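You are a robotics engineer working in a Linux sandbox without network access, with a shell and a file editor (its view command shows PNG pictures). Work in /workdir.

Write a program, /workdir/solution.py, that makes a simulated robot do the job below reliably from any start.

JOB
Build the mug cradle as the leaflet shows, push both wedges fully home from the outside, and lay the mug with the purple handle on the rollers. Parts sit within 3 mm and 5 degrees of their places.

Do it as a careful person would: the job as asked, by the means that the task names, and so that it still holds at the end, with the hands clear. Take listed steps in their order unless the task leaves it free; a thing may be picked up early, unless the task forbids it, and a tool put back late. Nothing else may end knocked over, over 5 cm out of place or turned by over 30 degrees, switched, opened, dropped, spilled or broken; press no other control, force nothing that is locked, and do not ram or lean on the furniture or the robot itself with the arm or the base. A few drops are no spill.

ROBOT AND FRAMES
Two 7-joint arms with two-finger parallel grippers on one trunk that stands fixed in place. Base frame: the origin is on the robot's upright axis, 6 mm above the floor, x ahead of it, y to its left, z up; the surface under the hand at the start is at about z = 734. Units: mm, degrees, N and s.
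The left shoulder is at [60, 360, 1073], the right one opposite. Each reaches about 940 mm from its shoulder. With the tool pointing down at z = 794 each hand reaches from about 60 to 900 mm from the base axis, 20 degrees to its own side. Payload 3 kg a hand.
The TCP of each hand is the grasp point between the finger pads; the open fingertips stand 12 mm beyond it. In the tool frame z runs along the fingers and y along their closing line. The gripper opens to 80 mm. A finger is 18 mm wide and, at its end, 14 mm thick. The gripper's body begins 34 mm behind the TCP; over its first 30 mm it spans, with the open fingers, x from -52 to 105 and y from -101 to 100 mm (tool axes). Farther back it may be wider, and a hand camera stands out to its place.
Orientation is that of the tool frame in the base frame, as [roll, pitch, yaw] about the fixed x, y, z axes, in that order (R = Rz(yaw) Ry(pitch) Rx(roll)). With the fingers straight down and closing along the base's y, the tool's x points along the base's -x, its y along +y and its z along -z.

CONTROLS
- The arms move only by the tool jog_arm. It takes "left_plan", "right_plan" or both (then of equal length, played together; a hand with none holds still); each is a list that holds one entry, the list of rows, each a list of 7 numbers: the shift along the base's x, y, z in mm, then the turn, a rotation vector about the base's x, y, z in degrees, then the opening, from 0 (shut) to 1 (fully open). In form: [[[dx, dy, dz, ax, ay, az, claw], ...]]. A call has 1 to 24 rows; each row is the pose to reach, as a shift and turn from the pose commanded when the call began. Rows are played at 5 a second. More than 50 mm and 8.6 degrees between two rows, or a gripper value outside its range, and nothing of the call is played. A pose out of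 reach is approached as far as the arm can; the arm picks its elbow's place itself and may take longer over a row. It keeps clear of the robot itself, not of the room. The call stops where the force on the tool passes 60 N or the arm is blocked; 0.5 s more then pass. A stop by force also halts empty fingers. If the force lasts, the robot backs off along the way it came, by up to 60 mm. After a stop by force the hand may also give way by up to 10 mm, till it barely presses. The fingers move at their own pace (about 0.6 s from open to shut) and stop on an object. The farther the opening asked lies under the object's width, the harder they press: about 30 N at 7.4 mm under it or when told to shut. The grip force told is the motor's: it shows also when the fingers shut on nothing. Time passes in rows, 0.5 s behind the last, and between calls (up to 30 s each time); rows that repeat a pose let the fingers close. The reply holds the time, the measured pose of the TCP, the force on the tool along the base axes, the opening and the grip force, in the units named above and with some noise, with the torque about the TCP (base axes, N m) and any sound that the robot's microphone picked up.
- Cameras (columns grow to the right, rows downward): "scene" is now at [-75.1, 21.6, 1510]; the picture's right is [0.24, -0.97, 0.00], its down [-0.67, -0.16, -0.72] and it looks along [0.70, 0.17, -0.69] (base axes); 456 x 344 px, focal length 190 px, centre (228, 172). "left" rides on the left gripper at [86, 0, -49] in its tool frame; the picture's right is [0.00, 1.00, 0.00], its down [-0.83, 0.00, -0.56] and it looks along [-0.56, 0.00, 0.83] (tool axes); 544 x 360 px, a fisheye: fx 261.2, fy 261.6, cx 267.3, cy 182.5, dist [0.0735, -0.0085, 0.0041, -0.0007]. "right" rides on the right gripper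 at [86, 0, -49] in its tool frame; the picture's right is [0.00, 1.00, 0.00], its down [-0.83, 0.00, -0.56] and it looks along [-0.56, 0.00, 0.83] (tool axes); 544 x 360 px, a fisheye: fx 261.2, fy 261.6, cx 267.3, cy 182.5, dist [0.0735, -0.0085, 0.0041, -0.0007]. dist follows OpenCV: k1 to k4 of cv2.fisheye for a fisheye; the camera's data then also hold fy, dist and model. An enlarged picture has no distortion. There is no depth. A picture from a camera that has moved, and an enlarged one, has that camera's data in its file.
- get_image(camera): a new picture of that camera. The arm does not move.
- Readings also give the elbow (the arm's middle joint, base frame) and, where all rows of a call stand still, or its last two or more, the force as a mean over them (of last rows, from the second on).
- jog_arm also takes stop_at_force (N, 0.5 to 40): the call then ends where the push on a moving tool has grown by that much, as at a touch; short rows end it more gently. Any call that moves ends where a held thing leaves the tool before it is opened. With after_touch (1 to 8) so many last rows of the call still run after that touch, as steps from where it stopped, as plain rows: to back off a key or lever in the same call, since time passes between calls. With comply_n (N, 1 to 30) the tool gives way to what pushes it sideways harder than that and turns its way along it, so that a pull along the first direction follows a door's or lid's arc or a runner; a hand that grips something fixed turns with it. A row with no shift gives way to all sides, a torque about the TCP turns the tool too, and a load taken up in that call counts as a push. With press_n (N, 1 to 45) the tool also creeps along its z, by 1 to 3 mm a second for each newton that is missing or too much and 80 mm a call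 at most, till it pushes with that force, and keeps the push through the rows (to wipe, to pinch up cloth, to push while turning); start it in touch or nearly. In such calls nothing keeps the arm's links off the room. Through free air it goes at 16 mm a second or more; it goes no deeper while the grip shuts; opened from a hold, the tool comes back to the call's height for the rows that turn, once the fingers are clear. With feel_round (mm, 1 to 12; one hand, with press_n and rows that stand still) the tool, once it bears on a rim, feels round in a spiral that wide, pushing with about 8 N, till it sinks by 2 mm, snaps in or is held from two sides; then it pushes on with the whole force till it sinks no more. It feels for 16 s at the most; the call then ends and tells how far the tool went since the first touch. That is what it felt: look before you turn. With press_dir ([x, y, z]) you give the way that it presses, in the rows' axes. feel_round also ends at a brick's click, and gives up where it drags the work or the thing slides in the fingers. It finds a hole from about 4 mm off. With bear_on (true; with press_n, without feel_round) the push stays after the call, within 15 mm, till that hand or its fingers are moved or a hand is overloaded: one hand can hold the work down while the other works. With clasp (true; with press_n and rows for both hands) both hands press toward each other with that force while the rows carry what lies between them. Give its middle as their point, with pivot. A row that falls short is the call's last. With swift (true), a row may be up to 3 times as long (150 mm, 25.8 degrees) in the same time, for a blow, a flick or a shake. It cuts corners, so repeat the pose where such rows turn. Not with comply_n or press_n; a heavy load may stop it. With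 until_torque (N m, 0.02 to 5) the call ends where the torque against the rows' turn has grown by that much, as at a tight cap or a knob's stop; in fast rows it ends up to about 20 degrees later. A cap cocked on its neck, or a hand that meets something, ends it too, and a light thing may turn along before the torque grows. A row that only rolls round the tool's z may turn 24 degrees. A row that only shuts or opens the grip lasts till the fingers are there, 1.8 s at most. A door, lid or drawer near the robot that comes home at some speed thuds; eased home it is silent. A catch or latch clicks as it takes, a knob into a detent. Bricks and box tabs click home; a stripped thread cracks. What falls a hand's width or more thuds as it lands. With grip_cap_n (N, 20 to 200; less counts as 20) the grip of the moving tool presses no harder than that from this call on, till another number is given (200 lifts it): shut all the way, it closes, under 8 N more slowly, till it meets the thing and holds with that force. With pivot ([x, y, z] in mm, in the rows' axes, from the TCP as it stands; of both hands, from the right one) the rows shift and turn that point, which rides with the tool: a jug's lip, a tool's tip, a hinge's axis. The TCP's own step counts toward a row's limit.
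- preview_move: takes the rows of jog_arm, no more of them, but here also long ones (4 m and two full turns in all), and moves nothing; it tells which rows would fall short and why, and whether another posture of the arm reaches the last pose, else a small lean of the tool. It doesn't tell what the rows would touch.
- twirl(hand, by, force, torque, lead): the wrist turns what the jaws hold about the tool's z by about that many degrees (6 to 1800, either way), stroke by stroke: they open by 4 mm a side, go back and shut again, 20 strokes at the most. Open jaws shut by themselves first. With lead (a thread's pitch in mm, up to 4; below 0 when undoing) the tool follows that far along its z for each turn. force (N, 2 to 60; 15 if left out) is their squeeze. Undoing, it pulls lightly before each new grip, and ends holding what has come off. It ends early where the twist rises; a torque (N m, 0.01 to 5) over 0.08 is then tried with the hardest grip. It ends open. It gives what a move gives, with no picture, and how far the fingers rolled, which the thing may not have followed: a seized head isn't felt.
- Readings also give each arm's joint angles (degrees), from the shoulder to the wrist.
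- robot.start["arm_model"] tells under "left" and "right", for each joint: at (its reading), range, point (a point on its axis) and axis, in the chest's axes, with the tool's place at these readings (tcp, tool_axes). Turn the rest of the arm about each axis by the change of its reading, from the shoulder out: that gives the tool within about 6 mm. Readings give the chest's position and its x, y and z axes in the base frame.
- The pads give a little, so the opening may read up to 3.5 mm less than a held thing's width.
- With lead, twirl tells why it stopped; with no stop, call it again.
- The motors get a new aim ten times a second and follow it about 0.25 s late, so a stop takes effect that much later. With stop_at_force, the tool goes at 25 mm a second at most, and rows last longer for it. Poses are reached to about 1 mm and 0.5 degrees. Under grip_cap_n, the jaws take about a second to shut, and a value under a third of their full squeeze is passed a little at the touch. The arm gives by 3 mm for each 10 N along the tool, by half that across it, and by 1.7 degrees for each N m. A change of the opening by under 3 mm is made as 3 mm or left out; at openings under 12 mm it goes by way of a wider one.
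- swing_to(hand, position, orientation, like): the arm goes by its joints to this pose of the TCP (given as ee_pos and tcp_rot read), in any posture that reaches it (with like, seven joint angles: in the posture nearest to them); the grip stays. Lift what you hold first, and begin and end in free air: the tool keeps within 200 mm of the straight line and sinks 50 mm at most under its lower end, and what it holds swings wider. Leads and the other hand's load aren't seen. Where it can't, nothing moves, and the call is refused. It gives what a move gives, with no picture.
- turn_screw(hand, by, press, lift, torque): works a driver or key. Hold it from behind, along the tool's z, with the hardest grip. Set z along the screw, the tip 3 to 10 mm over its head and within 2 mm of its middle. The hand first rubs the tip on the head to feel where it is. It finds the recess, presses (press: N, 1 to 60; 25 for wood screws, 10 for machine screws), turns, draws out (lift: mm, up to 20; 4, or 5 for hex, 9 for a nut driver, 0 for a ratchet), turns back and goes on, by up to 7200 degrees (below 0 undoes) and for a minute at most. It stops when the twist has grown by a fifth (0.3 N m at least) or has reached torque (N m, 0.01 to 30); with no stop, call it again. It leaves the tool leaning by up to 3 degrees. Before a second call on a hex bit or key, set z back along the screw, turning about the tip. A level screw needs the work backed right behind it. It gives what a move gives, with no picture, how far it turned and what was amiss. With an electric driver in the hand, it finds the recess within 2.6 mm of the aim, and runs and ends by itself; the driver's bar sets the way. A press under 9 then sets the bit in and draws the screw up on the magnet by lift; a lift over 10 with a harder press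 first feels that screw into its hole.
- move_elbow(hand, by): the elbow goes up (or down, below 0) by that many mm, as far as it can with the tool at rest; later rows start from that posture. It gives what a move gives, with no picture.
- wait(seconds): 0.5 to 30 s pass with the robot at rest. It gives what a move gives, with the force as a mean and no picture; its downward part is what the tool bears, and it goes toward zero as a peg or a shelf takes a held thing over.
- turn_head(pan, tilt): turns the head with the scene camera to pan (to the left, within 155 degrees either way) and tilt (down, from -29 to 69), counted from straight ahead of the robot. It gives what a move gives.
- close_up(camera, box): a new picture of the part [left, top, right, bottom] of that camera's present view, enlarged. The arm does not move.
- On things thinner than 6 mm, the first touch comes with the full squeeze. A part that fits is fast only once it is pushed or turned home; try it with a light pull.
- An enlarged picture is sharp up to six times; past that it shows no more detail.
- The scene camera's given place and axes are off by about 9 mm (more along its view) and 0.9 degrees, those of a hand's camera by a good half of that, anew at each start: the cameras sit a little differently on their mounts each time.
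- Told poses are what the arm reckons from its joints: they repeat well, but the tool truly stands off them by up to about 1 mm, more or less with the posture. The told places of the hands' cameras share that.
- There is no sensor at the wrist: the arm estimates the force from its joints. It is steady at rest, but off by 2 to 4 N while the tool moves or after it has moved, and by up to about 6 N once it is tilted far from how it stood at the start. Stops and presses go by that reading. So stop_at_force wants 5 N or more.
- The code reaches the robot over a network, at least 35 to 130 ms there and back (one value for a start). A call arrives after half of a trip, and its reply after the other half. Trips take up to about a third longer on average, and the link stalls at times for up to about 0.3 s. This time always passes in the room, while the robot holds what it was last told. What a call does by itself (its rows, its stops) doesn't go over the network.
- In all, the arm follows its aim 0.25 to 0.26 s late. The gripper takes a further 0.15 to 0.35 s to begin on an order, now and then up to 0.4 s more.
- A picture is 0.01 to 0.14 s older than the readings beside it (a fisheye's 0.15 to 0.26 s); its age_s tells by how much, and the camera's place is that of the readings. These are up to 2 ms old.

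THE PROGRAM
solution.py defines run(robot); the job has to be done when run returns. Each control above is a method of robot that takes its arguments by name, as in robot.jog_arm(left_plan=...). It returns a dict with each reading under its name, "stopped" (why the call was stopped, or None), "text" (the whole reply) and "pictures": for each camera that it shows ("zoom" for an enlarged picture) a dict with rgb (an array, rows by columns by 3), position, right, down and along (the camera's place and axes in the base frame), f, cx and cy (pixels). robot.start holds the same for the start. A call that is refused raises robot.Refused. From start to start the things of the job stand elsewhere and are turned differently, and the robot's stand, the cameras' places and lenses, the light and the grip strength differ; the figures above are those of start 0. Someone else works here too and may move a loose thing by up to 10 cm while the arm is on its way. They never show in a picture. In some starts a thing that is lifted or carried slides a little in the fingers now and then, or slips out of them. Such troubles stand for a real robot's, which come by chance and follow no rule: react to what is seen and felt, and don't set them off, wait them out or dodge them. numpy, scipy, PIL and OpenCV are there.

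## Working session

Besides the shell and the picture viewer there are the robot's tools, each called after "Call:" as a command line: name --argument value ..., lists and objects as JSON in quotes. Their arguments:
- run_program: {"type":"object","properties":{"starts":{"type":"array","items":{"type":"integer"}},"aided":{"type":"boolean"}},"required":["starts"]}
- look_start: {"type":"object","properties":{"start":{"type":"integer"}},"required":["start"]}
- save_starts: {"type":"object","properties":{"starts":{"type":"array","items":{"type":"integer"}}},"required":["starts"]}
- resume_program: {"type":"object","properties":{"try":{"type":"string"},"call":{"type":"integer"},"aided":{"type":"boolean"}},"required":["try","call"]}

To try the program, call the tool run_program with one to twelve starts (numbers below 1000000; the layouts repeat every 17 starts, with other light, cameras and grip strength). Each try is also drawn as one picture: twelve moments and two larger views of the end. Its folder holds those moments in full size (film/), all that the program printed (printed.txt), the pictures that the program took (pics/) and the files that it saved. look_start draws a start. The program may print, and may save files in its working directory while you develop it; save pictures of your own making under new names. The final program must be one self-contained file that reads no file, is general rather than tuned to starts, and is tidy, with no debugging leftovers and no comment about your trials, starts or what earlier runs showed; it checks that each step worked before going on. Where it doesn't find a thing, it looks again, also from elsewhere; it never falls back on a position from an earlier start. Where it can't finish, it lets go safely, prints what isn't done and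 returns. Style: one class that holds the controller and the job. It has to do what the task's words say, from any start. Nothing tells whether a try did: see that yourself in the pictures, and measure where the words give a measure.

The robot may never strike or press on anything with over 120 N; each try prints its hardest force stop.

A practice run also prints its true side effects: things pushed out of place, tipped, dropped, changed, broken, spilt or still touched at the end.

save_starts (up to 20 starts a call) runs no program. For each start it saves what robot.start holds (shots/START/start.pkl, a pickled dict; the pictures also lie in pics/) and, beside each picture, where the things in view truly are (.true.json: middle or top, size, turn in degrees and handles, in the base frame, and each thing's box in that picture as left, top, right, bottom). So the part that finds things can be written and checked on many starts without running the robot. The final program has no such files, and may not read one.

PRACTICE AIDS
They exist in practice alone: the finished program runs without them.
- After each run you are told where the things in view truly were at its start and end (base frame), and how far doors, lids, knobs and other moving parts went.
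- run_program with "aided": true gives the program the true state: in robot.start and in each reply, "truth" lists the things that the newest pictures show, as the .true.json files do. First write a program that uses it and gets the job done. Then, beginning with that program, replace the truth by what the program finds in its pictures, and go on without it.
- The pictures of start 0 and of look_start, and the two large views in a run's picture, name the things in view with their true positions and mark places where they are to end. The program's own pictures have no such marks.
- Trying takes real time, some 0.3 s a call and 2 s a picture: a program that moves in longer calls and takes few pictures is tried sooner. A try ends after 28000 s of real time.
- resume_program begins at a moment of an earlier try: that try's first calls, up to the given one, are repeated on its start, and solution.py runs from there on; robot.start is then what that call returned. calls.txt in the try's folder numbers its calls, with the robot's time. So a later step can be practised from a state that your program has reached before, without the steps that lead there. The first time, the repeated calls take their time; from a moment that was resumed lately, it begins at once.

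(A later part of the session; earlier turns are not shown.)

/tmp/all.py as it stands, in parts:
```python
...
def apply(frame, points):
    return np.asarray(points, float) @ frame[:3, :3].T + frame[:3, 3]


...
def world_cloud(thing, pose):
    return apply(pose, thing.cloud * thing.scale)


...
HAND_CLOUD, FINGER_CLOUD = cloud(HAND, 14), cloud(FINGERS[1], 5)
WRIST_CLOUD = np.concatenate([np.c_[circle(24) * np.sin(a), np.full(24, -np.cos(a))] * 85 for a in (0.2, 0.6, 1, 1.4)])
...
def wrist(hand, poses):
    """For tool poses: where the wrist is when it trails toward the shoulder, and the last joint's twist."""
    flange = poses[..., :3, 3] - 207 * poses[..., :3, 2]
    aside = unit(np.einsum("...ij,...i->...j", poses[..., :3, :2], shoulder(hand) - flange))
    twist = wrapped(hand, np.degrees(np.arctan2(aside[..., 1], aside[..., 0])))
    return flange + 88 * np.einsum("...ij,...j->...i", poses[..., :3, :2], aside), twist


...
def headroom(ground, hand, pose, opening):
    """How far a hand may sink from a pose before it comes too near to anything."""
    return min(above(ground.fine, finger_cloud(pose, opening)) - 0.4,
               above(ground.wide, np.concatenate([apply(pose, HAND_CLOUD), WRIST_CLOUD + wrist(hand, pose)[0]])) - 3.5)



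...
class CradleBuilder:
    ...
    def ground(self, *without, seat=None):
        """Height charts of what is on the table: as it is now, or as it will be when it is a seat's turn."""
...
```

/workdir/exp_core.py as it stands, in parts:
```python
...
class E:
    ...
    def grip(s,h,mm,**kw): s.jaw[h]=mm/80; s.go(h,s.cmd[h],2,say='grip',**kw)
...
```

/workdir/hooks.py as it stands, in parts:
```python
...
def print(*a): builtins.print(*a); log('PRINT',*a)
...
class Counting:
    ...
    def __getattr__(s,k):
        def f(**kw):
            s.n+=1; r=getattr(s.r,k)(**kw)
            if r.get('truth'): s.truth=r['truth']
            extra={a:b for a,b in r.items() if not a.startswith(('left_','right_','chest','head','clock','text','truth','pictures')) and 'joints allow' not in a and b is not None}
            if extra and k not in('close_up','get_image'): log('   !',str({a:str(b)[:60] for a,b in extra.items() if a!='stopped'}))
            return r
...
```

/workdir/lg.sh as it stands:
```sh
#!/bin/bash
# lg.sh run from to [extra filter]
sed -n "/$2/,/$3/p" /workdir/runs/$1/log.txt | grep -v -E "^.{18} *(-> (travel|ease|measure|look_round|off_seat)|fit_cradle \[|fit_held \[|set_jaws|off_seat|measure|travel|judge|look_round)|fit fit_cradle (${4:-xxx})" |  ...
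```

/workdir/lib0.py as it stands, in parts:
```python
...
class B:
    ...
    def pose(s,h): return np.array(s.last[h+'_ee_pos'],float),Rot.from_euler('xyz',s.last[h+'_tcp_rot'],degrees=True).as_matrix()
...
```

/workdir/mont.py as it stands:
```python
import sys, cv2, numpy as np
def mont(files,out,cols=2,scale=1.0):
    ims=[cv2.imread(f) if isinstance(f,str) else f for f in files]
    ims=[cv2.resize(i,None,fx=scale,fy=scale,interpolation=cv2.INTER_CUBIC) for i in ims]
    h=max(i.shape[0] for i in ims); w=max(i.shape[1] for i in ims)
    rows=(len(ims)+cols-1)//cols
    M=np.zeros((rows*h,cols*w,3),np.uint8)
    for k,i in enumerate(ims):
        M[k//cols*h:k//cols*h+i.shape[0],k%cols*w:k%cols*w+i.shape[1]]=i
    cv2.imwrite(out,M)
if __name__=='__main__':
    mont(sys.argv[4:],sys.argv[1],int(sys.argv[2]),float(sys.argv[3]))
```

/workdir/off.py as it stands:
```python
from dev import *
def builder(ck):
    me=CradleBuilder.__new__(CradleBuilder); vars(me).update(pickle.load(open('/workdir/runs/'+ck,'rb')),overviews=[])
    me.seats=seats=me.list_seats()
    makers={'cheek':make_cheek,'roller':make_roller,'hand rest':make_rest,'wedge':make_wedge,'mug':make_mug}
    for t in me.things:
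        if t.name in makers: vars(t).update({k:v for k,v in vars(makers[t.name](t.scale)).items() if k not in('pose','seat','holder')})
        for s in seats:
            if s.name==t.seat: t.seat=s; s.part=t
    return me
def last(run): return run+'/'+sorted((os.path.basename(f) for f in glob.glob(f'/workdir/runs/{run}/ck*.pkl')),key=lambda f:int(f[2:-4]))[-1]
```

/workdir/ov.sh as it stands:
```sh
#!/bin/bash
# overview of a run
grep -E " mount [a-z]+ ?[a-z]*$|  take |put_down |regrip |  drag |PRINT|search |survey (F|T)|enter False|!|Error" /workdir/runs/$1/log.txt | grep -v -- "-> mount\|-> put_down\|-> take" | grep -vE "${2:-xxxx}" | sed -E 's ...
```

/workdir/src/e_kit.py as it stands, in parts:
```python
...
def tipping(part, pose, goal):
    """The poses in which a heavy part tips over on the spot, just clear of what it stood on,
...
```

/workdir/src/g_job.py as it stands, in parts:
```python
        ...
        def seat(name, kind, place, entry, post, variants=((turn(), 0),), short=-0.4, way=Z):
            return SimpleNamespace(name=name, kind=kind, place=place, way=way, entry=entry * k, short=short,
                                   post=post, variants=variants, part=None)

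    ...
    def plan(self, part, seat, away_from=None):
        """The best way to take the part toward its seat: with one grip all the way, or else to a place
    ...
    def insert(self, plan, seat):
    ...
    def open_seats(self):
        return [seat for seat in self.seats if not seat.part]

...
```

Call:
run_program --starts '[200,201,203,205,207,210]' --aided true

```text
start 200: the program ran to its end; ended at 1698 s after 769 calls; force stops 0; side effects: none; picture: runs/034_start200/film.png
truly, at the start (base frame, mm): cradle cheek middle [824.0, 359.0, 819.0], turned -85.0 degrees; rubber roller middle [866.0, -21.0, 769.0], turned 5.0 degrees; locking wedge middle [617.0, 182.0, 758.0], turned 51.0 degrees; cradle cheek middle [830.0, 300.0, 819.0], turned -85.0 degrees; rubber roller middle [871.0, -79.0, 769.0], turned 5.0 degrees; locking wedge middle [664.0, -39.0, 764.0], turned -171.0 degrees; hand rest middle [698.0, 121.0, 761.0], turned -83.0 degrees; blank mug with a purple handle middle [782.0, 504.0, 801.0], turned -133.0 degrees; slotted block middle [842.0, 331.0, 761.0], turned -85.0 degrees; cradle parts board middle [796.0, 130.0, 748.0], turned -85.0 degrees; cradle base middle [830.0, 133.0, 763.0], turned -85.0 degrees
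truly, at the end (base frame, mm): cradle cheek middle [822.0, 197.0, 821.0], turned -85.0 degrees; rubber roller middle [893.0, -30.0, 771.0], turned 30.0 degrees; locking wedge middle [617.0, 182.0, 758.0], turned 51.0 degrees; cradle cheek middle [834.0, 71.0, 821.0], turned -85.0 degrees; rubber roller middle [897.0, -76.0, 769.0], turned 5.0 degrees; locking wedge middle [664.0, -39.0, 764.0], turned -171.0 degrees; hand rest middle [700.0, 121.0, 761.0], turned -81.0 degrees; blank mug with a purple handle middle [782.0, 504.0, 801.0], turned -133.0 degrees
right cheek: the cheek has slipped out of the fingers
rear roller: the roller has slipped out of the fingers
rear roller: the roller is nowhere to be seen
rear roller: the fingers did not close on the roller
rear roller: the roller is nowhere to be seen
rear roller: the roller is nowhere to be seen
rear roller: the hand rest has slipped out of the fingers
rear roller: there is no way to take the roller
rear roller: there is no way to take the roller
rear roller: there is no way to take the roller
rear roller: there is no way to take the roller
the rear roller could not be put in place
Not done: rear roller, front roller, hand rest, right wedge, left wedge, mug
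clock 1698.1 calls 769 real 1826

start 201: the program ran to its end; ended at 1070 s after 519 calls; force stops 0; side effects: none; picture: runs/034_start201/film.png
truly, at the start (base frame, mm): cradle cheek middle [763.0, 258.0, 811.0], turned -90.0 degrees; rubber roller middle [769.0, -134.0, 762.0], turned 0.0 degrees; locking wedge middle [737.0, 156.0, 757.0], turned 170.0 degrees; cradle cheek middle [763.0, 200.0, 811.0], turned -90.0 degrees; rubber roller middle [769.0, -186.0, 762.0], turned 0.0 degrees; locking wedge middle [675.0, -250.0, 757.0], turned -119.0 degrees; hand rest middle [611.0, 30.0, 754.0], turned -88.0 degrees; blank mug with a purple handle middle [754.0, 408.0, 793.0], turned 99.0 degrees; roller rest middle [769.0, -160.0, 750.0], turned -90.0 degrees; cradle base middle [747.0, 30.0, 756.0], turned -90.0 degrees; cradle parts board middle [711.0, 30.0, 741.0], turned -90.0 degrees; slotted block middle [778.0, 229.0, 754.0], turned -90.0 degrees
truly, at the end (base frame, mm): cradle cheek middle [745.0, 92.0, 813.0], turned -90.0 degrees; rubber roller middle [733.0, 30.0, 784.0], turned 90.0 degrees; locking wedge middle [771.0, 155.0, 757.0], turned 170.0 degrees; cradle cheek middle [745.0, -33.0, 813.0], turned -90.0 degrees; rubber roller middle [787.0, 30.0, 784.0], turned 90.0 degrees; locking wedge middle [675.0, -250.0, 757.0], turned -119.0 degrees; hand rest middle [633.0, 27.0, 754.0], turned -83.0 degrees; blank mug with a purple handle middle [754.0, 408.0, 793.0], turned 99.0 degrees
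right cheek: the cheek has slipped out of the fingers
rear roller: the roller has slipped out of the fingers
hand rest: the hand rest has slipped out of the fingers
hand rest: the hand rest is nowhere to be seen
hand rest: the hand rest is nowhere to be seen
hand rest: the hand rest is nowhere to be seen
hand rest: there is no way to take the hand rest
hand rest: the hand rest is nowhere to be seen
the hand rest could not be put in place
Not done: hand rest, right wedge, left wedge, mug
clock 1070.3 calls 519 real 1171

start 203: the program ran to its end; ended at 544 s after 318 calls; force stops 0; side effects: none; picture: runs/034_start203/film.png
truly, at the start (base frame, mm): cradle cheek middle [846.0, 231.0, 819.0], turned -91.0 degrees; rubber roller middle [842.0, -158.0, 771.0], turned -1.0 degrees; locking wedge middle [729.0, 158.0, 766.0], turned 97.0 degrees; cradle cheek middle [845.0, 174.0, 819.0], turned -91.0 degrees; rubber roller middle [841.0, -218.0, 771.0], turned -1.0 degrees; locking wedge middle [814.0, -257.0, 766.0], turned -36.0 degrees; hand rest middle [685.0, 6.0, 763.0], turned -89.0 degrees; blank mug with a purple handle middle [706.0, 318.0, 801.0], turned -103.0 degrees; roller rest middle [841.0, -188.0, 759.0], turned -91.0 degrees; cradle parts board middle [787.0, 4.0, 750.0], turned -91.0 degrees; cradle base middle [824.0, 3.0, 765.0], turned -91.0 degrees
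truly, at the end (base frame, mm): cradle cheek middle [823.0, 66.0, 821.0], turned -91.0 degrees; rubber roller middle [906.0, -109.0, 767.0], turned 0.0 degrees; locking wedge middle [643.0, -33.0, 766.0], turned 119.0 degrees; cradle cheek middle [821.0, -56.0, 821.0], turned -91.0 degrees; rubber roller middle [864.0, 3.0, 792.0], turned 89.0 degrees; locking wedge middle [814.0, -257.0, 766.0], turned -36.0 degrees; hand rest middle [685.0, 6.0, 763.0], turned -89.0 degrees; blank mug with a purple handle middle [706.0, 318.0, 801.0], turned -103.0 degrees
right cheek: the cheek has slipped out of the fingers
rear roller: the roller has slipped out of the fingers
front roller: there is no way to take the roller
front roller: there is no way to take the roller
front roller: there is no way to take the roller
front roller: there is no way to take the roller
the front roller could not be put in place
Not done: front roller, hand rest, right wedge, left wedge, mug
clock 544.2 calls 318 real 585

start 205: the program ran to its end; ended at 1241 s after 613 calls; force stops 1, the hardest at 73 N; side effects: none; picture: runs/034_start205/film.png
truly, at the start (base frame, mm): cradle cheek middle [774.0, 284.0, 810.0], turned -88.0 degrees; rubber roller middle [792.0, -83.0, 761.0], turned 2.0 degrees; locking wedge middle [617.0, 295.0, 756.0], turned 179.0 degrees; cradle cheek middle [776.0, 225.0, 810.0], turned -88.0 degrees; rubber roller middle [807.0, -143.0, 761.0], turned -177.0 degrees; locking wedge middle [562.0, -24.0, 752.0], turned -154.0 degrees; hand rest middle [630.0, 61.0, 753.0], turned -86.0 degrees; blank mug with a purple handle middle [699.0, 390.0, 793.0], turned -115.0 degrees; roller rest middle [793.0, -113.0, 749.0], turned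 -88.0 degrees; cradle parts board middle [730.0, 64.0, 739.0], turned -88.0 degrees; cradle base middle [765.0, 65.0, 755.0], turned -88.0 degrees; slotted block middle [790.0, 255.0, 753.0], turned -88.0 degrees
truly, at the end (base frame, mm): cradle cheek middle [764.0, 2.0, 812.0], turned -88.0 degrees; rubber roller middle [804.0, 66.0, 783.0], turned 92.0 degrees; locking wedge middle [710.0, -2.0, 865.0], turned -87.0 degrees; cradle cheek middle [760.0, 128.0, 812.0], turned -88.0 degrees; rubber roller middle [749.0, 64.0, 783.0], turned -88.0 degrees; locking wedge middle [705.0, 130.0, 865.0], turned 94.0 degrees; hand rest middle [707.0, 63.0, 853.0], turned -88.0 degrees; blank mug with a purple handle middle [905.0, 100.0, 768.0], turned 3.0 degrees
right cheek: the cheek has slipped out of the fingers
rear roller: the roller has slipped out of the fingers
hand rest: the hand rest has slipped out of the fingers
right wedge: the wedge has slipped out of the fingers
mug: it could not be tipped over
mug: the left hand does not get there
mug: the mug has slipped out of the fingers
mug: there is no way to take the mug
mug: there is no way to take the mug
mug: there is no way to take the mug
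mug: there is no way to take the mug
the mug could not be put in place
Not done: mug
clock 1240.7 calls 613 real 1426

start 207: the program ran to its end; ended at 493 s after 276 calls; force stops 0; side effects: none; picture: runs/034_start207/film.png
truly, at the start (base frame, mm): cradle cheek middle [794.0, 219.0, 821.0], turned -93.0 degrees; rubber roller middle [781.0, -144.0, 775.0], turned -3.0 degrees; locking wedge middle [571.0, 185.0, 769.0], turned -131.0 degrees; cradle cheek middle [792.0, 163.0, 821.0], turned -93.0 degrees; rubber roller middle [838.0, -240.0, 771.0], turned -7.0 degrees; locking wedge middle [551.0, -152.0, 769.0], turned -41.0 degrees; hand rest middle [624.0, 13.0, 767.0], turned -91.0 degrees; blank mug with a purple handle middle [750.0, 424.0, 794.0], turned -100.0 degrees; roller rest middle [780.0, -172.0, 763.0], turned -93.0 degrees; cradle parts board middle [729.0, 8.0, 754.0], turned -93.0 degrees; cradle base middle [766.0, 6.0, 769.0], turned -93.0 degrees
truly, at the end (base frame, mm): cradle cheek middle [772.0, 63.0, 823.0], turned -95.0 degrees; rubber roller middle [807.0, 0.0, 795.0], turned 85.0 degrees; locking wedge middle [571.0, 185.0, 769.0], turned -131.0 degrees; cradle cheek middle [762.0, -56.0, 823.0], turned -95.0 degrees; rubber roller middle [981.0, -392.0, 759.0], turned 32.0 degrees; locking wedge middle [551.0, -152.0, 769.0], turned -41.0 degrees; hand rest middle [624.0, 12.0, 767.0], turned -91.0 degrees; blank mug with a purple handle middle [750.0, 424.0, 794.0], turned -100.0 degrees
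left cheek: the cheek has slipped out of the fingers
front roller: the roller has slipped out of the fingers
front roller: there is no way to take the roller
front roller: there is no way to take the roller
front roller: there is no way to take the roller
front roller: there is no way to take the roller
the front roller could not be put in place
Not done: front roller, hand rest, right wedge, left wedge, mug
clock 493.3 calls 276 real 559

start 210: the program ran to its end; ended at 1464 s after 699 calls; force stops 0; side effects: none; picture: runs/034_start210/film.png
truly, at the start (base frame, mm): cradle cheek middle [818.0, 291.0, 805.0], turned -89.0 degrees; rubber roller middle [827.0, -88.0, 758.0], turned 1.0 degrees; locking wedge middle [629.0, 216.0, 752.0], turned 77.0 degrees; cradle cheek middle [818.0, 234.0, 805.0], turned -89.0 degrees; rubber roller middle [827.0, -143.0, 758.0], turned 1.0 degrees; locking wedge middle [663.0, -112.0, 752.0], turned -63.0 degrees; hand rest middle [667.0, 67.0, 749.0], turned -87.0 degrees; blank mug with a purple handle middle [679.0, 381.0, 788.0], turned -57.0 degrees; roller rest middle [827.0, -115.0, 745.0], turned -89.0 degrees; cradle parts board middle [768.0, 68.0, 736.0], turned -89.0 degrees; cradle base middle [804.0, 68.0, 751.0], turned -89.0 degrees
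truly, at the end (base frame, mm): cradle cheek middle [800.0, 130.0, 807.0], turned -90.0 degrees; rubber roller middle [841.0, 69.0, 778.0], turned 90.0 degrees; locking wedge middle [622.0, 218.0, 752.0], turned 50.0 degrees; cradle cheek middle [799.0, 6.0, 807.0], turned -90.0 degrees; rubber roller middle [787.0, 68.0, 778.0], turned 90.0 degrees; locking wedge middle [663.0, -112.0, 752.0], turned -63.0 degrees; hand rest middle [668.0, 90.0, 749.0], turned -113.0 degrees; blank mug with a purple handle middle [679.0, 381.0, 788.0], turned -57.0 degrees
rear roller: the roller has slipped out of the fingers
rear roller: the roller has slipped out of the fingers
hand rest: the hand rest is no longer where it was
hand rest: the hand rest has slipped out of the fingers
hand rest: the hand rest is nowhere to be seen
hand rest: there is no way to take the hand rest
hand rest: there is no way to take the hand rest
hand rest: the hand rest is nowhere to be seen
hand rest: there is no way to take the hand rest
hand rest: the hand rest is nowhere to be seen
hand rest: there is no way to take the hand rest
the hand rest could not be put in place
Not done: hand rest, right wedge, left wedge, mug
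clock 1463.9 calls 699 real 1587
```

```bash
cd /workdir && W=140 ./ov.sh 034_start201 "survey" | sed -n '/mount rear/,$p' | head -32; echo; W=140 ./ov.sh 034_start210 "survey" | sed -n '/mount hand/,$p' | head -16; echo;  W=170 ./ov.sh 034_start205 "survey" | sed -n '/mount mug/,$p' | head -24
```

```text
166 mount rear roller
166 take right roller ns
178 ! TEST DROP roller <[775.2 -71.1 836.2] x35 z[-0.06, 0.02, 1.0]>
180 PRINT rear roller: the roller has slipped out of the fingers
196 search 0.68 roller <[785.1 -93.5 757.8] x12 z[-0.02, 0.1, 0.99]> sup 0.84/265 |err [ 0.1 0.5 -0.2] yaw 12.0 tilt 127
196 drag plan(right,10,cost 9.6,place <[819.4 -86.5 759.4] x12 >)
207 search 0.80 roller <[ 768.1 -185.8 762.8] x0 > sup 0.96/319 |err [-0.9 0.2 0.8] yaw 0.0 tilt 0
213 search 0.70 roller <[815.3 -87.7 758.2] x11 z[-0.0, 0.04, 1.0]> sup 0.87/257 |err [0.3 0.3 0.2] yaw 12.0 tilt 127
213 take right roller ns
242 mount front roller
242 take right roller ns
271 mount hand rest
271 take right hand rest ns
283 ! TEST DROP hand rest <[650. 29. 901.2] x1 >
285 PRINT hand rest: the hand rest has slipped out of the fingers
298 search 0.48 hand rest <[686. 23.2 750.3] x-0 z[0.04, -0.07, 1.0]> sup 0.48/54 |err [48.2 -6.3 -1.8] yaw -83.0 tilt 171
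308 search 0.59 hand rest <[687.1 23.1 750.6] x0 z[0.03, -0.08, 1.0]> sup 0.64/76 |err [49.2 -6.4 -1.5] yaw -83.0 tilt 171
318 search 0.26 hand rest <[ 842.2 -496.7 740.1] x-90 z[0.0, -0.52, 0.86]> sup 0.25/122 |err [ 204.2 -529.3 -13. ] yaw -83.0 tilt 171
324 search 0.41 hand rest <[704.5 23.1 752.3] x0 z[-0.02, -0.07, 1.0]> sup 0.64/63 |err [66.3 -6.4 0.2] yaw -83.0 tilt 171
334 search 0.20 hand rest <[ 813.8 -497.6 731.6] x90 z[0.0, -0.25, 0.97]> sup 0.21/122 |err [ 175.9 -528.3 -20.7] yaw -83.0 tilt 171
334 PRINT hand rest: the hand rest is nowhere to be seen
346 search 0.42 hand rest <[691.1 22.8 741.2] x3 z[0.08, 0.04, 1.0]> sup 0.60/12 |err [ 53.7 -5.9 -10.9] yaw -83.0 tilt 171
352 search 0.22 hand rest <[ 794.8 -503.1 752.5] x-93 z[0.08, -0.79, 0.61]> sup 0.19/106 |err [ 157.3 -537.5 -2.2] yaw -83.0 tilt 171
358 search 0.56 hand rest <[695.9 23. 746.3] x-0 z[-0.0, -0.05, 1.0]> sup 0.88/22 |err [57.9 -6.3 -5.8] yaw -83.0 tilt 171
368 search 0.27 hand rest <[ 808.8 -497.3 740.3] x-90 z[0.0, -0.56, 0.83]> sup 0.26/145 |err [ 170.9 -530.2 -13. ] yaw -83.0 tilt 171
374 search 0.33 hand rest <[698.3 31.3 748.4] x-0 z[0.02, 0.05, 1.0]> sup 0.41/18 |err [60.4 2.7 -3.7] yaw -83.0 tilt 171
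384 search 0.22 hand rest <[ 777.2 -497.3 731.2] x-90 z[0.0, -0.21, 0.98]> sup 0.23/147 |err [ 139.2 -527.7 -21. ] yaw -83.0 tilt 171
384 PRINT hand rest: the hand rest is nowhere to be seen
396 search 0.52 hand rest <[686.7 23.2 744.9] x-0 z[0.25, 0.01, 0.97]> sup 0.60/81 |err [50.5 -5.8 -7.5] yaw -83.0 tilt 171
402 search 0.28 hand rest <[ 813.3 -501.1 747.6] x-90 z[0.0, -0.86, 0.52]> sup 0.30/149 |err [ 175.3 -536. -7.9] yaw -83.0 tilt 171
408 search 0.58 hand rest <[698.9 23. 746.5] x0 z[-0.01, -0.05, 1.0]> sup 0.90/19 |err [60.8 -6.3 -5.6] yaw -83.0 tilt 171
418 search 0.26 hand rest <[ 856. -496.8 740.4] x90 z[0.0, -0.55, 0.84]> sup 0.25/117 |err [ 218. -529.6 -12.8] yaw -83.0 tilt 171

256 mount hand rest
256 take left hand rest ns
262 PRINT hand rest: the hand rest is no longer where it was
275 search 0.44 hand rest <[679.5 134.8 741.6] x3 > sup 0.55/242 |err [ 2.4 -19.3 -0.5] yaw -87.0 tilt 0
285 search 0.80 hand rest <[677.9 154.6 741.9] x3 > sup 0.89/410 |err [ 0.9 0.6 -0.2] yaw -87.0 tilt 0
285 take left hand rest ns
293 ! TEST DROP hand rest <[719.8 102.8 897.2] x2 >
295 PRINT hand rest: the hand rest has slipped out of the fingers
307 search 0.58 hand rest <[743.8 62. 732.6] x4 z[0.54, 0.03, 0.84]> sup 0.78/57 |err [ 52.4 -41.8 -10.7] yaw -87.0 tilt 180
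316 search 0.24 hand rest <[ 783.2 -459.3 729.9] x-89 z[0.0, -0.32, 0.95]> sup 0.24/133 |err [ 88.3 -565.5 -12.6] yaw -87.0 tilt 180
322 search 0.37 hand rest <[749.4 62.3 739.3] x4 z[-0.12, -0.05, 0.99]> sup 0.48/13 |err [ 53.6 -42. -2.9] yaw -87.0 tilt 180
332 search 0.26 hand rest <[ 966.7 -461.3 724.5] x-89 z[0.01, -0.61, 0.79]> sup 0.29/171 |err [ 271.7 -569.5 -19.1] yaw -87.0 tilt 180
338 search 0.27 hand rest <[ 843.7 -495.6 763. ] x-89 z[-0.0, 0.18, 0.98]> sup 0.31/169 |err [ 148.7 -598.4 20.7] yaw -87.0 tilt 180
344 search 0.36 hand rest <[748.6 74.5 735. ] x0 z[0.49, 0.02, 0.87]> sup 0.47/9 |err [ 57. -29.4 -8. ] yaw -87.0 tilt 180
354 search 0.24 hand rest <[ 796.2 -504. 732.6] x-90 z[-0.01, 0.45, 0.89]> sup 0.34/225 |err [ 101.2 -604.9 -10.2] yaw -87.0 tilt 180
360 search 0.24 hand rest <[ 972.9 -462. 718.2] x91 z[0.0, 0.03, 1.0]> sup 0.28/165 |err [ 277.9 -565.7 -23.9] yaw -87.0 tilt 180

463 mount mug
463 take left mug ns
471 PRINT mug: it could not be tipped over
483 regrip mug ns
488 ! {'stops so far': '1, the hardest at 73 N', 'stopped in row 4 (left hand)': 'the force on the tool passed its limit at 73 N (the readings'}
489 ! {'stops so far': '1, the hardest at 73 N'}
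490 ! {'stops so far': '1, the hardest at 73 N'}
491 ! {'stops so far': '1, the hardest at 73 N'}
492 ! {'left hand out of reach, approached as far as the arm can': 'row 15 (row 15: the arm is stretched; short by 22.0 mm and 6', 'stops so far': '1, the hardest at 73 N
493 ! {'stops so far': '1, the hardest at 73 N'}
494 ! {'left hand out of reach, approached as far as the arm can': 'row 1 (row 1: the arm is stretched; short by 13.0 mm and 2.0', 'stops so far': '1, the hardest at 73 N
495 ! {'stops so far': '1, the hardest at 73 N'}
495 PRINT mug: the left hand does not get there
496 ! {'stops so far': '1, the hardest at 73 N'}
497 ! {'stops so far': '1, the hardest at 73 N'}
498 ! {'stops so far': '1, the hardest at 73 N'}
499 ! {'stops so far': '1, the hardest at 73 N'}
501 ! {'stops so far': '1, the hardest at 73 N'}
502 ! {'stops so far': '1, the hardest at 73 N'}
504 ! {'stops so far': '1, the hardest at 73 N'}
505 ! {'stops so far': '1, the hardest at 73 N'}
506 regrip mug ns
507 ! {'stops so far': '1, the hardest at 73 N'}
508 ! {'stops so far': '1, the hardest at 73 N', 'stopped in row 1 (left hand)': 'the force on the tool changed by as much as was asked; the c'}
```

```bash
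cd /workdir && sed -i "s/if not a.startswith(('left_',/if not a.startswith(('stops so','left_',/" hooks.py; W=190 ./lg.sh 034_start205 "mount mug" "^ 52[0-9]" "base|cheek|roller|hand|wedge" | grep -v "holds\|{'stops so far': '1, the hardest at 73 N'}" | head -80; grep -n "^ *47[01]" runs/034_start205/calls.txt | cut -c1-200
```

```text
463 mount mug
463 advance mug
463 find_missing mug
463 plan mug mug
463 -> plan plan(left,171,cost 6.4,place None) cpu 0.1
463 take left mug ns
463 park right
464 play left 22 [-0.03, 0.88, -0.41] [0.11, 0.04, -0.03] F [-2.1, 0.4, 1.6] open 26.9 j [-30 63 24]
465 play left 3 [-0.13, -0.22, -0.48] [0.14, 0.1, -0.1] F [-0.8, 0.6, 2.4] open 26.9 j [-29 70 23]
465 recheck left mug
466 fit recheck mug <[690.4 369.6 744.7] x65 z[-0.01, -0.01, 1.0]> sup 0.91/192 |err [-0.2 -1.6 -0.6] yaw -115.0 tilt 0 d [-0.7 0.1 -0.7 -0.4 -0.6 -0.1] 
467 play left 2 [-0.09, -0.95, -0.3] [-0.08, -0.04, -0.11] F [-1.1, 2.1, 1.0] open 26.9 j [-30 69 23]
468 play left 2 [0.34, 0.43, 0.86] [-0.11, -0.1, 0.06] F [-2.0, 1.8, 2.9] open 26.9 j [-30 67 23]
469 play left 3 [0.24, 0.5, -0.3] [-0.08, -0.07, 0.04] F [-1.8, 1.9, 3.5] open 12.3 j [-30 67 23]
469 carry_out plan(left,171,cost 6.4,place None)
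469 insert plan(left,171,cost 6.4,place None) mug
471 play left 19 [3.19, 0.21, 13.73] [-0.2, -0.92, -0.02] F [4.0, 4.1, 27.4] open 12.6 j [ 20 31 -19]
471 PRINT mug: it could not be tipped over
471 survey
471 face right arr(8, 3) 31.0 78 270
472 play right 15 [-0.41, 0.52, 0.34] [0.0, -0.1, -0.14] F [1.6, -1.8, -2.3] open 80.0 j [19 56 15]
473 face right arr(8, 3) -4.0 45 270
473 park left
474 play left 2 [-0.1, 0.3, -2.77] [-0.03, -0.06, 0.03] F [5.0, 4.8, 24.3] open 12.6 j [ 20 31 -19]
476 play left 5 [-3.19, -0.49, -13.1] [0.29, 0.87, -0.18] F [3.7, 0.5, 0.3] open 12.7 j [ 25 18 -18]
477 play left 2 [0.41, 0.31, -0.2] [0.18, 0.15, 0.31] F [2.2, 0.9, -0.1] open 12.7 j [ 25 17 -18]
478 play right 18 [0.69, -0.32, 0.14] [-0.02, -0.3, -0.03] F [6.1, -1.7, -1.7] open 80.0 j [ 69 35 -33]
479 play right 2 [0.19, 0.18, 0.02] [-0.01, -0.2, 0.07] F [5.2, -0.9, -1.9] open 80.0 j [ 69 35 -33]
480 face right arr(8, 3) 76.0 45 270
480 park left
481 play right 2 [-0.66, 0.23, 0.29] [-0.06, 0.26, -0.02] F [3.9, -1.4, -2.2] open 80.0 j [ 69 34 -32]
482 play right 19 [0.15, -0.96, 0.01] [-0.1, -0.0, -0.03] F [0.5, -0.5, -1.4] open 80.0 j [ 6 49 25]
483 -> survey True cpu 2.2
483 advance mug
483 carry_out plan(left,171,cost 6.4,place None)
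483 insert plan(left,171,cost 6.4,place None) mug
483 regrip mug ns
483 nearest_free_place mug
483 -> nearest_free_place <[658.2 322.8 745. ] x122 z[-0.0, 0.0, 1.0]> cpu 0.0
483 carry mug <[658.2 322.8 770. ] x122 z[-0.0, 0.0, 1.0]>
484 play left 18 [0.53, 0.16, 1.24] [0.08, 0.02, 0.15] F [-3.6, 0.6, 0.0] open 12.0 j [-69 33 61]
485 play left 4 [0.23, -0.74, -0.58] [-0.33, -0.07, 0.0] F [-3.4, 0.1, 1.1] open 12.0 j [-64 45 55]
485 lower mug
486 play left 2 [-0.54, -0.32, 0.65] [0.18, 0.04, 0.14] F [-2.9, 0.3, 3.9] open 12.0 j [-62 48 53]
487 play left 3 [-0.18, -0.32, -0.74] [0.13, 0.03, 0.1] F [-3.2, 0.4, 2.9] open 20.9 j [-62 48 53]
488 ! {'stops so far': '1, the hardest at 73 N', 'stopped in row 4 (left hand)': 'the force on the tool passed its limit at 73 N (the readings'}
488 play left 7 [-0.11, 1.57, 0.27] [26.2, 16.76, 0.05] F [-4.0, 0.9, 2.5] open 20.9 j [-73 61 59]
489 play left 3 [-0.0, 0.2, -0.1] [-0.06, -0.1, -0.11] F [-3.4, 0.9, 2.2] open 12.0 j [-73 61 59]
489 approach mug mug <[0. 0. 0.] x0 z[0.0, 0.0, 1.0]>
489 carry mug <[776.3 112.4 874.3] x0 z[0.03, -1.0, 0.0]>
489 park right
490 play right 15 [0.3, -1.0, 0.09] [-0.17, -0.1, -0.1] F [-0.1, -0.9, -0.7] open 80.0 j [-27 -25 6]
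491 play left 10 [-0.3, -0.66, -0.48] [0.27, 0.0, -0.11] F [-3.7, -1.0, 0.0] open 12.1 j [-93 34 83]
492 ! {'left hand out of reach, approached as far as the arm can': 'row 15 (row 15: the arm is stretched; short by 22.0 mm and 6', 'stops so far': '1, the hardest at 73 N'}
493 play left 16 [-9.35, 19.42, -0.28] [-5.53, -2.88, 1.09] F [2.0, -0.2, -1.0] open 12.1 j [21 64 20]
494 ! {'left hand out of reach, approached as far as the arm can': 'row 1 (row 1: the arm is stretched; short by 13.0 mm and 2.0', 'stops so far': '1, the hardest at 73 N'}
495 play left 4 [-9.75, 18.52, 43.52] [-5.16, -2.57, 0.93] F [2.6, 1.1, -2.2] open 12.1 j [22 66 18]
495 PRINT mug: the left hand does not get there
495 survey
495 face right arr(8, 3) 31.0 78 270
495 park left
496 play left 2 [-1.2, 0.7, 0.09] [-0.1, -0.01, -0.2] F [1.0, 0.5, -1.8] open 12.1 j [23 65 15]
497 play left 14 [-0.19, 0.21, -0.51] [0.3, 0.02, 0.0] F [2.8, 2.2, -2.2] open 12.1 j [-1 10 9]
498 play left 5 [-0.49, 0.31, 0.5] [0.3, 0.02, 0.0] F [2.6, 0.0, 0.5] open 12.1 j [-1 18 7]
499 play right 15 [-0.6, 0.07, -1.07] [-0.3, 0.09, -0.13] F [0.3, -2.0, -1.3] open 80.0 j [15 57 24]
500 face right arr(8, 3) -4.0 45 270
501 play right 18 [0.01, -1.07, 0.42] [0.16, 0.09, -0.1] F [3.1, -0.5, 0.2] open 80.0 j [ 54 31 -15]
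502 play right 2 [-0.19, -0.77, -0.29] [0.08, 0.09, 0.03] F [3.4, -1.3, 1.3] open 80.0 j [ 54 32 -16]
503 face right arr(8, 3) 76.0 45 270
504 play right 2 [0.36, -0.64, 0.21] [0.06, 0.07, -0.08] F [2.1, -1.5, -0.1] open 80.0 j [ 54 31 -15]
505 play right 19 [0.26, -0.51, -0.5] [0.1, 0.0, -0.03] F [1.6, -4.0, -2.6] open 80.0 j [ 1 52 34]
506 -> survey True cpu 2.2
506 advance mug
506 carry_out plan(left,171,cost 6.4,place None)
506 insert plan(left,171,cost 6.4,place None) mug
506 regrip mug ns
506 nearest_free_place mug
506 -> nearest_free_place <[601.7 337.9 784.6] x-151 z[0.99, 0.08, 0.09]> cpu 0.0
506 carry mug <[601.7 337.9 809.6] x-151 z[0.99, 0.08, 0.09]>
507 play left 18 [0.11, 0.45, 0.12] [-0.21, -0.05, 0.01] F [2.2, 2.3, -1.7] open 12.1 j [ 0 33 2]
470:470 789.4 s jog_arm
471:471 791.5 s wait
```

```bash
cd /workdir && ls runs/034_start205/film; cat > /tmp/d.py <<'E'
import sys; sys.path.insert(0,'/workdir')
from off import *
me=builder('034_start205/ck463.pkl'); m=[t for t in me.things if t.name=='mug'][0]; seat=me.open_seats()[0]
p=me.plan(m,seat); g=me.ground(m); print(p.index,p.cost,me.level,me.board.front,me.board.pose[:3,3],me.board.solid.edges[:,0].min(0),me.board.solid.edges[:,0].max(0))
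for tip in tipping(m,m.pose,seat.place())[::3]:
    T=tip@p.grip.pose; H=apply(T,HAND_CLOUD); W=WRIST_CLOUD+wrist('left',T)[0]
    print(T[:3,3],T[:3,2],T[:3,0],headroom(g,'left',T,13).round(1),H[H[:,2].argmin()],W[:,2].min().round(),world_cloud(m,tip)[:,2].min().round(1))
E
python3 /tmp/d.py; python3 mont.py /tmp/m.png 3 1 runs/034_start205/ov/0466*.jpg $(ls runs/034_start205/pics/*.png | awk -F/ '{n=substr($4,1,3)+0; if(n>=471&&n<=476)print}' | head -2); grep -E "^4(6[3-9]|7[0-4]) " runs/034_start205/calls.txt
```

```text
00_0s.png
01_42s.png
02_88s.png
03_132s.png
04_212s.png
05_311s.png
06_390s.png
07_535s.png
08_750s.png
09_943s.png
10_1163s.png
11_1241s.png
171 6.42347878000835 745.3079731660506 -199.0 [766.02  64.23 745.31] [-199. -378.  -12.] [125. 378.   0.]
[722.95 440.   792.71] [-0.3  -0.64 -0.7 ] [ 0.29  0.64 -0.71] 11.7 [779.5  532.14 748.49] 894.0 747.8
[722.44 438.89 819.92] [-0.21 -0.46 -0.86] [ 0.36  0.79 -0.5 ] 59.4 [782.24 538.11 805.05] 942.0 747.8
[720.37 434.38 842.87] [-0.11 -0.24 -0.97] [ 0.4   0.88 -0.26] 83.3 [780.13 533.53 858.37] 973.0 747.8
[716.88 426.78 859.99] [-0. -0. -1.] [ 0.42  0.91 -0.  ] 102.3 [817.11 402.97 893.79] 984.0 747.8
[712.21 416.62 869.43] [ 0.11  0.23 -0.97] [0.4  0.88 0.26] 109.9 [792.42 349.07 897.01] 977.0 747.8
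[706.68 404.59 871.21] [ 0.21  0.45 -0.87] [0.36 0.79 0.5 ] 110.8 [693.18 336.52 884.21] 955.0 747.8
[700.67 391.52 864.98] [ 0.29  0.64 -0.71] [0.29 0.64 0.71] 104.7 [686.73 322.48 860.03] 921.0 747.8
463 773.3 s close_up
464 779.0 s jog_arm
465 780.2 s jog_arm
466 780.3 s close_up
467 781.4 s jog_arm
468 783.4 s jog_arm
469 785.0 s jog_arm
470 789.4 s jog_arm
471 791.5 s wait
472 796.2 s jog_arm
473 796.3 s close_up
474 797.4 s jog_arm
```

View /tmp/m.png

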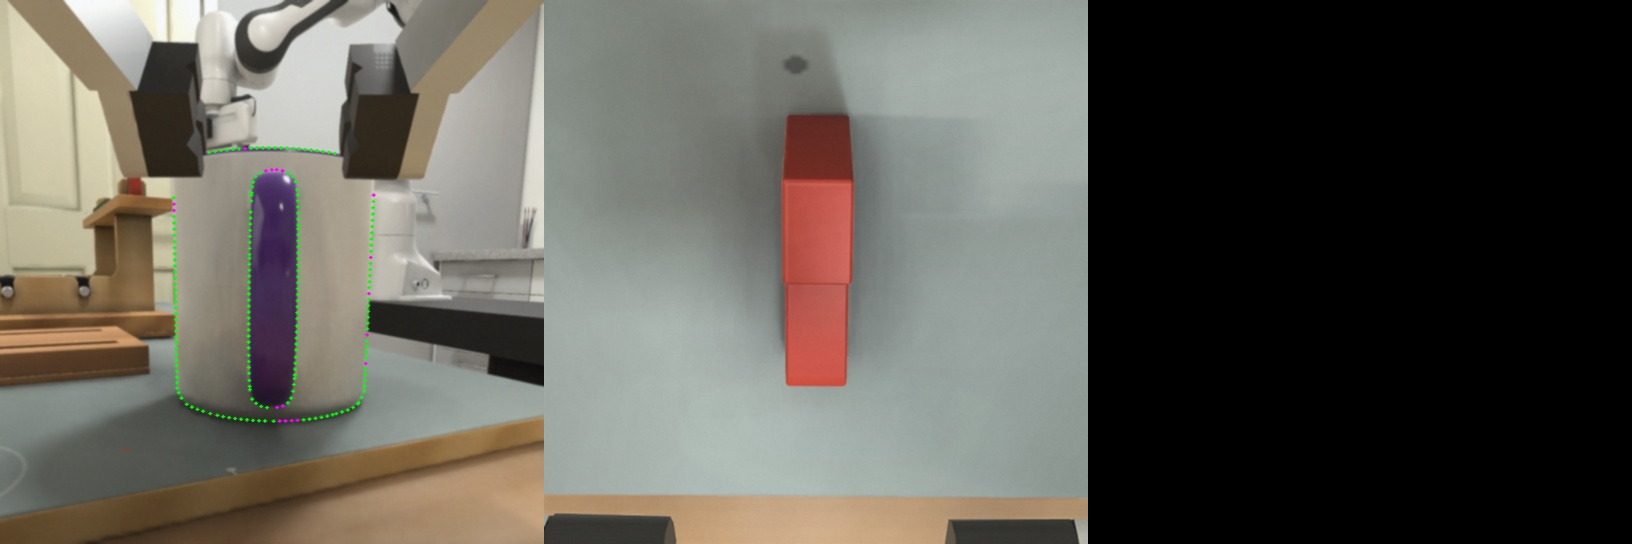

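```bash
cd /workdir && for r in runs/0[23]*; do [ -f $r/log.txt ] || continue; n=$(grep -c "take " $r/log.txt); s=$(grep -B3 "PRINT.*slipped" $r/log.txt | grep -v "^--" | awk '/TEST DROP/{t=1} /PRINT.*slipped/{ if(!t) printf "%s ", $0; t=0}' | sed -E 's/ +/ /g; s/[0-9.]+ [0-9]+ PRINT//g; s/has slipped out of the fingers/;/g'); echo "${r#runs/}($n) $s"; done | tr '\n' '|' | cut -c1-4000
```

```text
020_start10(0) |021_start10(0) |022_start10(0) |022_start13(0) |022_start14(0) |022_start3(0) |022_start4(0) |022_start5(0) |023_start10(0) |023_start13(0) |023_start14(0) |023_start4(0) |024_start13(24) |024_start14(13) |025_start13(2) |026_start10(14) |026_start12(12) |026_start16(17) |026_start3(11) |026_start4(14)  296  left wedge: the wedge ; |026_start5(19) |028_start11(1) |028_start15(1) |028_start6(1) |028_start7(1) |028_start8(1) |028_start9(2)  76  right cheek: the cheek ; |029_start11(2)  79  right cheek: the cheek ; |029_start15(7) |029_start6(3) |029_start7(8) |029_start8(7) |029_start9(8) |031_start11(11)  209  hand rest: the hand rest ; |031_start15(10) |031_start6(12) |031_start7(9) |031_start8(10) |031_start9(9) |032_start102(21)  316  mug: the mug ; |032_start103(8) |032_start104(10) |032_start107(11)  235  right wedge: the wedge ; |032_start114(11) |032_start118(9)  78  right cheek: the cheek ; 552  right cheek: the cheek ; |033_start200(0) |033_start201(14)  80  right cheek: the cheek ; |033_start203(16) |033_start205(11) |033_start207(15)  537  mug: the mug ; |033_start208(18) |034_start200(12) |034_start201(8)  99  right cheek: the cheek ; |034_start203(11) |034_start205(18)  516  mug: the mug ; |034_start207(10) |034_start210(13)  135  rear roller: the roller ; |
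```

```bash
cd /workdir && W=150 ./ov.sh 034_start200 "survey" | sed -n '/mount rear/,$p' | head -30; echo; W=150 ./ov.sh 034_start203 "survey" | sed -n '/mount rear/,$p' | head -22; echo;  W=150 ./ov.sh 034_start207 "survey" | sed -n '/mount front/,$p' | head -10; python3 mont.py /tmp/m.png 1 0.8 $(ls runs/034_start200/ov/*search_roller.jpg | sed -n 3,4p)
```

```text
165 mount rear roller
165 take left roller ns
177 ! TEST DROP roller <[777.1 19.6 910. ] x79 z[-0.14, -0.02, 0.99]>
179 PRINT rear roller: the roller has slipped out of the fingers
191 search 0.48 roller <[825.8 27.6 760.5] x18 z[0.29, 0.17, 0.94]> sup 0.47/62 |err [ 41.8 -5.4 -62.5] yaw 80.0 tilt 69
201 search 0.38 roller <[825.1 8. 756.5] x-6 z[0.43, -0.03, 0.9]> sup 0.43/47 |err [ 41.1 -25. -66.5] yaw 80.0 tilt 69
207 search 0.35 roller <[876.1 78.2 756.5] x-69 z[0.0, 0.06, 1.0]> sup 0.40/21 |err [ 92.1 45.2 -66.5] yaw 80.0 tilt 69
213 search 0.38 roller <[827. 26.1 775.5] x15 z[0.08, -0.06, 0.99]> sup 0.41/83 |err [ 43. -6.9 -47.5] yaw 80.0 tilt 69
223 search 0.35 roller <[803.8 13.8 775.8] x-9 z[0.46, 0.57, 0.68]> sup 0.39/71 |err [ 19.8 -19.2 -47.2] yaw 80.0 tilt 69
229 search 0.36 roller <[815.4 24.8 799. ] x-0 z[0.07, -0.03, 1.0]> sup 0.47/122 |err [ 31.4 -8.2 -24. ] yaw 80.0 tilt 69
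235 search 0.22 roller <[886.9 49.9 791.9] x7 z[0.02, -0.02, 1.0]> sup 0.36/81 |err [102.9 16.9 -31.1] yaw 80.0 tilt 69
241 search 0.39 roller <[824.4 29.4 775.4] x19 z[0.18, -0.18, 0.97]> sup 0.40/94 |err [ 40.4 -3.6 -47.6] yaw 80.0 tilt 69
252 search 0.39 roller <[822.5 22.1 751.7] x12 z[0.49, 0.17, 0.85]> sup 0.43/40 |err [ 38.5 -10.9 -71.3] yaw 80.0 tilt 69
258 search 0.29 roller <[824.9 32.4 775.3] x22 z[0.08, -0.01, 1.0]> sup 0.34/74 |err [ 40.9 -0.6 -47.7] yaw 80.0 tilt 69
264 search 0.41 roller <[820.2 33.1 750.2] x27 z[0.38, 0.35, 0.86]> sup 0.43/45 |err [ 36.2 0.1 -72.8] yaw 80.0 tilt 69
270 search 0.27 roller <[835.6 85.5 757.9] x-57 z[0.42, 0.41, 0.81]> sup 0.28/13 |err [ 51.6 52.5 -65.1] yaw 80.0 tilt 69
270 PRINT rear roller: the roller is nowhere to be seen
282 search 0.46 roller <[793.7 36.8 824.4] x49 z[-0.63, -0.52, 0.58]> sup 0.44/164 |err [9.7 3.8 1.4] yaw 80.0 tilt 69
288 search 0.38 roller <[825.3 8. 756.8] x-7 z[0.38, -0.31, 0.87]> sup 0.38/41 |err [ 41.3 -25. -66.2] yaw 80.0 tilt 69
294 search 0.36 roller <[816.4 37.4 793.5] x35 z[-0.59, 0.32, 0.74]> sup 0.42/117 |err [ 32.4 4.4 -29.5] yaw 80.0 tilt 69
300 search 0.31 roller <[822.6 28.1 784.7] x14 z[-0.06, 0.25, 0.97]> sup 0.31/89 |err [ 38.6 -4.9 -38.3] yaw 80.0 tilt 69
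310 search 0.44 roller <[825.2 7.4 756.1] x-8 z[0.43, 0.45, 0.78]> sup 0.53/59 |err [ 41.2 -25.6 -66.9] yaw 80.0 tilt 69
316 search 0.32 roller <[821.3 29.1 786.9] x17 z[-0.05, -0.03, 1.0]> sup 0.35/95 |err [ 37.3 -3.9 -36.1] yaw 80.0 tilt 69
322 search 0.30 roller <[820.6 74.1 762.3] x-35 z[-0.07, 0.07, 1.0]> sup 0.34/12 |err [ 36.6 41.1 -60.7] yaw 80.0 tilt 69
328 search 0.41 roller <[822.9 28.8 775.2] x18 z[0.21, -0.13, 0.97]> sup 0.41/92 |err [ 38.9 -4.2 -47.8] yaw 80.0 tilt 69
340 search 0.42 roller <[822.1 21.6 749. ] x11 z[0.52, 0.22, 0.83]> sup 0.45/42 |err [ 38.1 -11.4 -74. ] yaw 80.0 tilt 69
346 search 0.74 roller <[782.2 35.1 827.6] x78 z[-0.72, -0.59, 0.35]> sup 0.85/310 |err [-1.8 2.1 4.6] yaw 80.0 tilt 69
346 take right roller ns
355 PRINT rear roller: the fingers did not close on the roller
368 search 0.46 roller <[821.9 20.7 750.4] x10 z[0.45, 0.43, 0.78]> sup 0.50/46 |err [ 37.9 -12.3 -72.6] yaw 80.0 tilt 69

194 mount rear roller
194 take right roller ns
205 ! TEST DROP roller <[ 842.5 -158.7 864.5] x-1 >
207 PRINT rear roller: the roller has slipped out of the fingers
221 search 0.73 roller <[ 845.5 -107.8 766.9] x-1 z[-0.0, -0.07, 1.0]> sup 0.89/278 |err [ 0.5 0.2 -0.1] yaw -1.0 tilt 86
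221 take right roller ns
250 mount front roller
250 drag plan(right,12,cost 15.1,place <[ 880.4 -108.4 767. ] x-1 >)
263 search 0.74 roller <[ 876.2 -108.8 766.5] x-1 z[-0.0, -0.03, 1.0]> sup 0.90/239 |err [ 0.2 -0.8 -0.5] yaw -1.0 tilt 83
263 drag plan(right,12,cost 14.9,place <[ 911.2 -109.2 767.2] x-1 >)
275 search 0.73 roller <[ 906.4 -109.7 767.1] x-0 z[-0.0, 0.07, 1.0]> sup 0.90/246 |err [ 0.4 -0.7 0.1] yaw 0.0 tilt 83
275 PRINT front roller: there is no way to take the roller
289 search 0.71 roller <[ 906.5 -109.5 767.2] x-0 z[-0.0, -0.09, 1.0]> sup 0.86/258 |err [ 0.5 -0.5 0.2] yaw 0.0 tilt 83
289 PRINT front roller: there is no way to take the roller
301 search 0.72 roller <[ 906.9 -109.2 767.1] x-0 z[0.0, -0.02, 1.0]> sup 0.91/268 |err [ 0.9 -0.2 0.1] yaw 0.0 tilt 83
301 PRINT front roller: there is no way to take the roller
313 search 0.70 roller <[ 905.6 -109. 767.5] x-0 z[-0.0, -0.02, 1.0]> sup 0.87/257 |err [-0.4 0. 0.5] yaw 0.0 tilt 83
313 PRINT front roller: there is no way to take the roller
313 PRINT the front roller could not be put in place
317 PRINT Not done: front roller, hand rest, right wedge, left wedge, mug

199 mount front roller
199 take right roller ns
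209 ! TEST DROP roller <[ 805.9 -145.5 862.4] x28 z[0.03, 0.02, 1.0]>
210 ! {'heard': 'thud'}
211 PRINT front roller: the roller has slipped out of the fingers
225 search 0.23 roller <[ 779.6 -108.2 760.5] x-4 z[-0.01, -0.15, 0.99]> sup 0.31/64 |err [ -27.4 -108.2 -34.5] yaw 85.0 tilt 11
235 search 0.79 roller <[ 982. -393.2 757.7] x32 z[0.05, -0.07, 1.0]> sup 0.93/268 |err [ 1. -1.2 -1.3] yaw 32.0 tilt 166
235 PRINT front roller: there is no way to take the roller
247 search 0.78 roller <[ 982.6 -392.6 756.9] x32 > sup 0.93/243 |err [ 1.6 -0.6 -2.1] yaw 32.0 tilt 166
247 PRINT front roller: there is no way to take the roller
```

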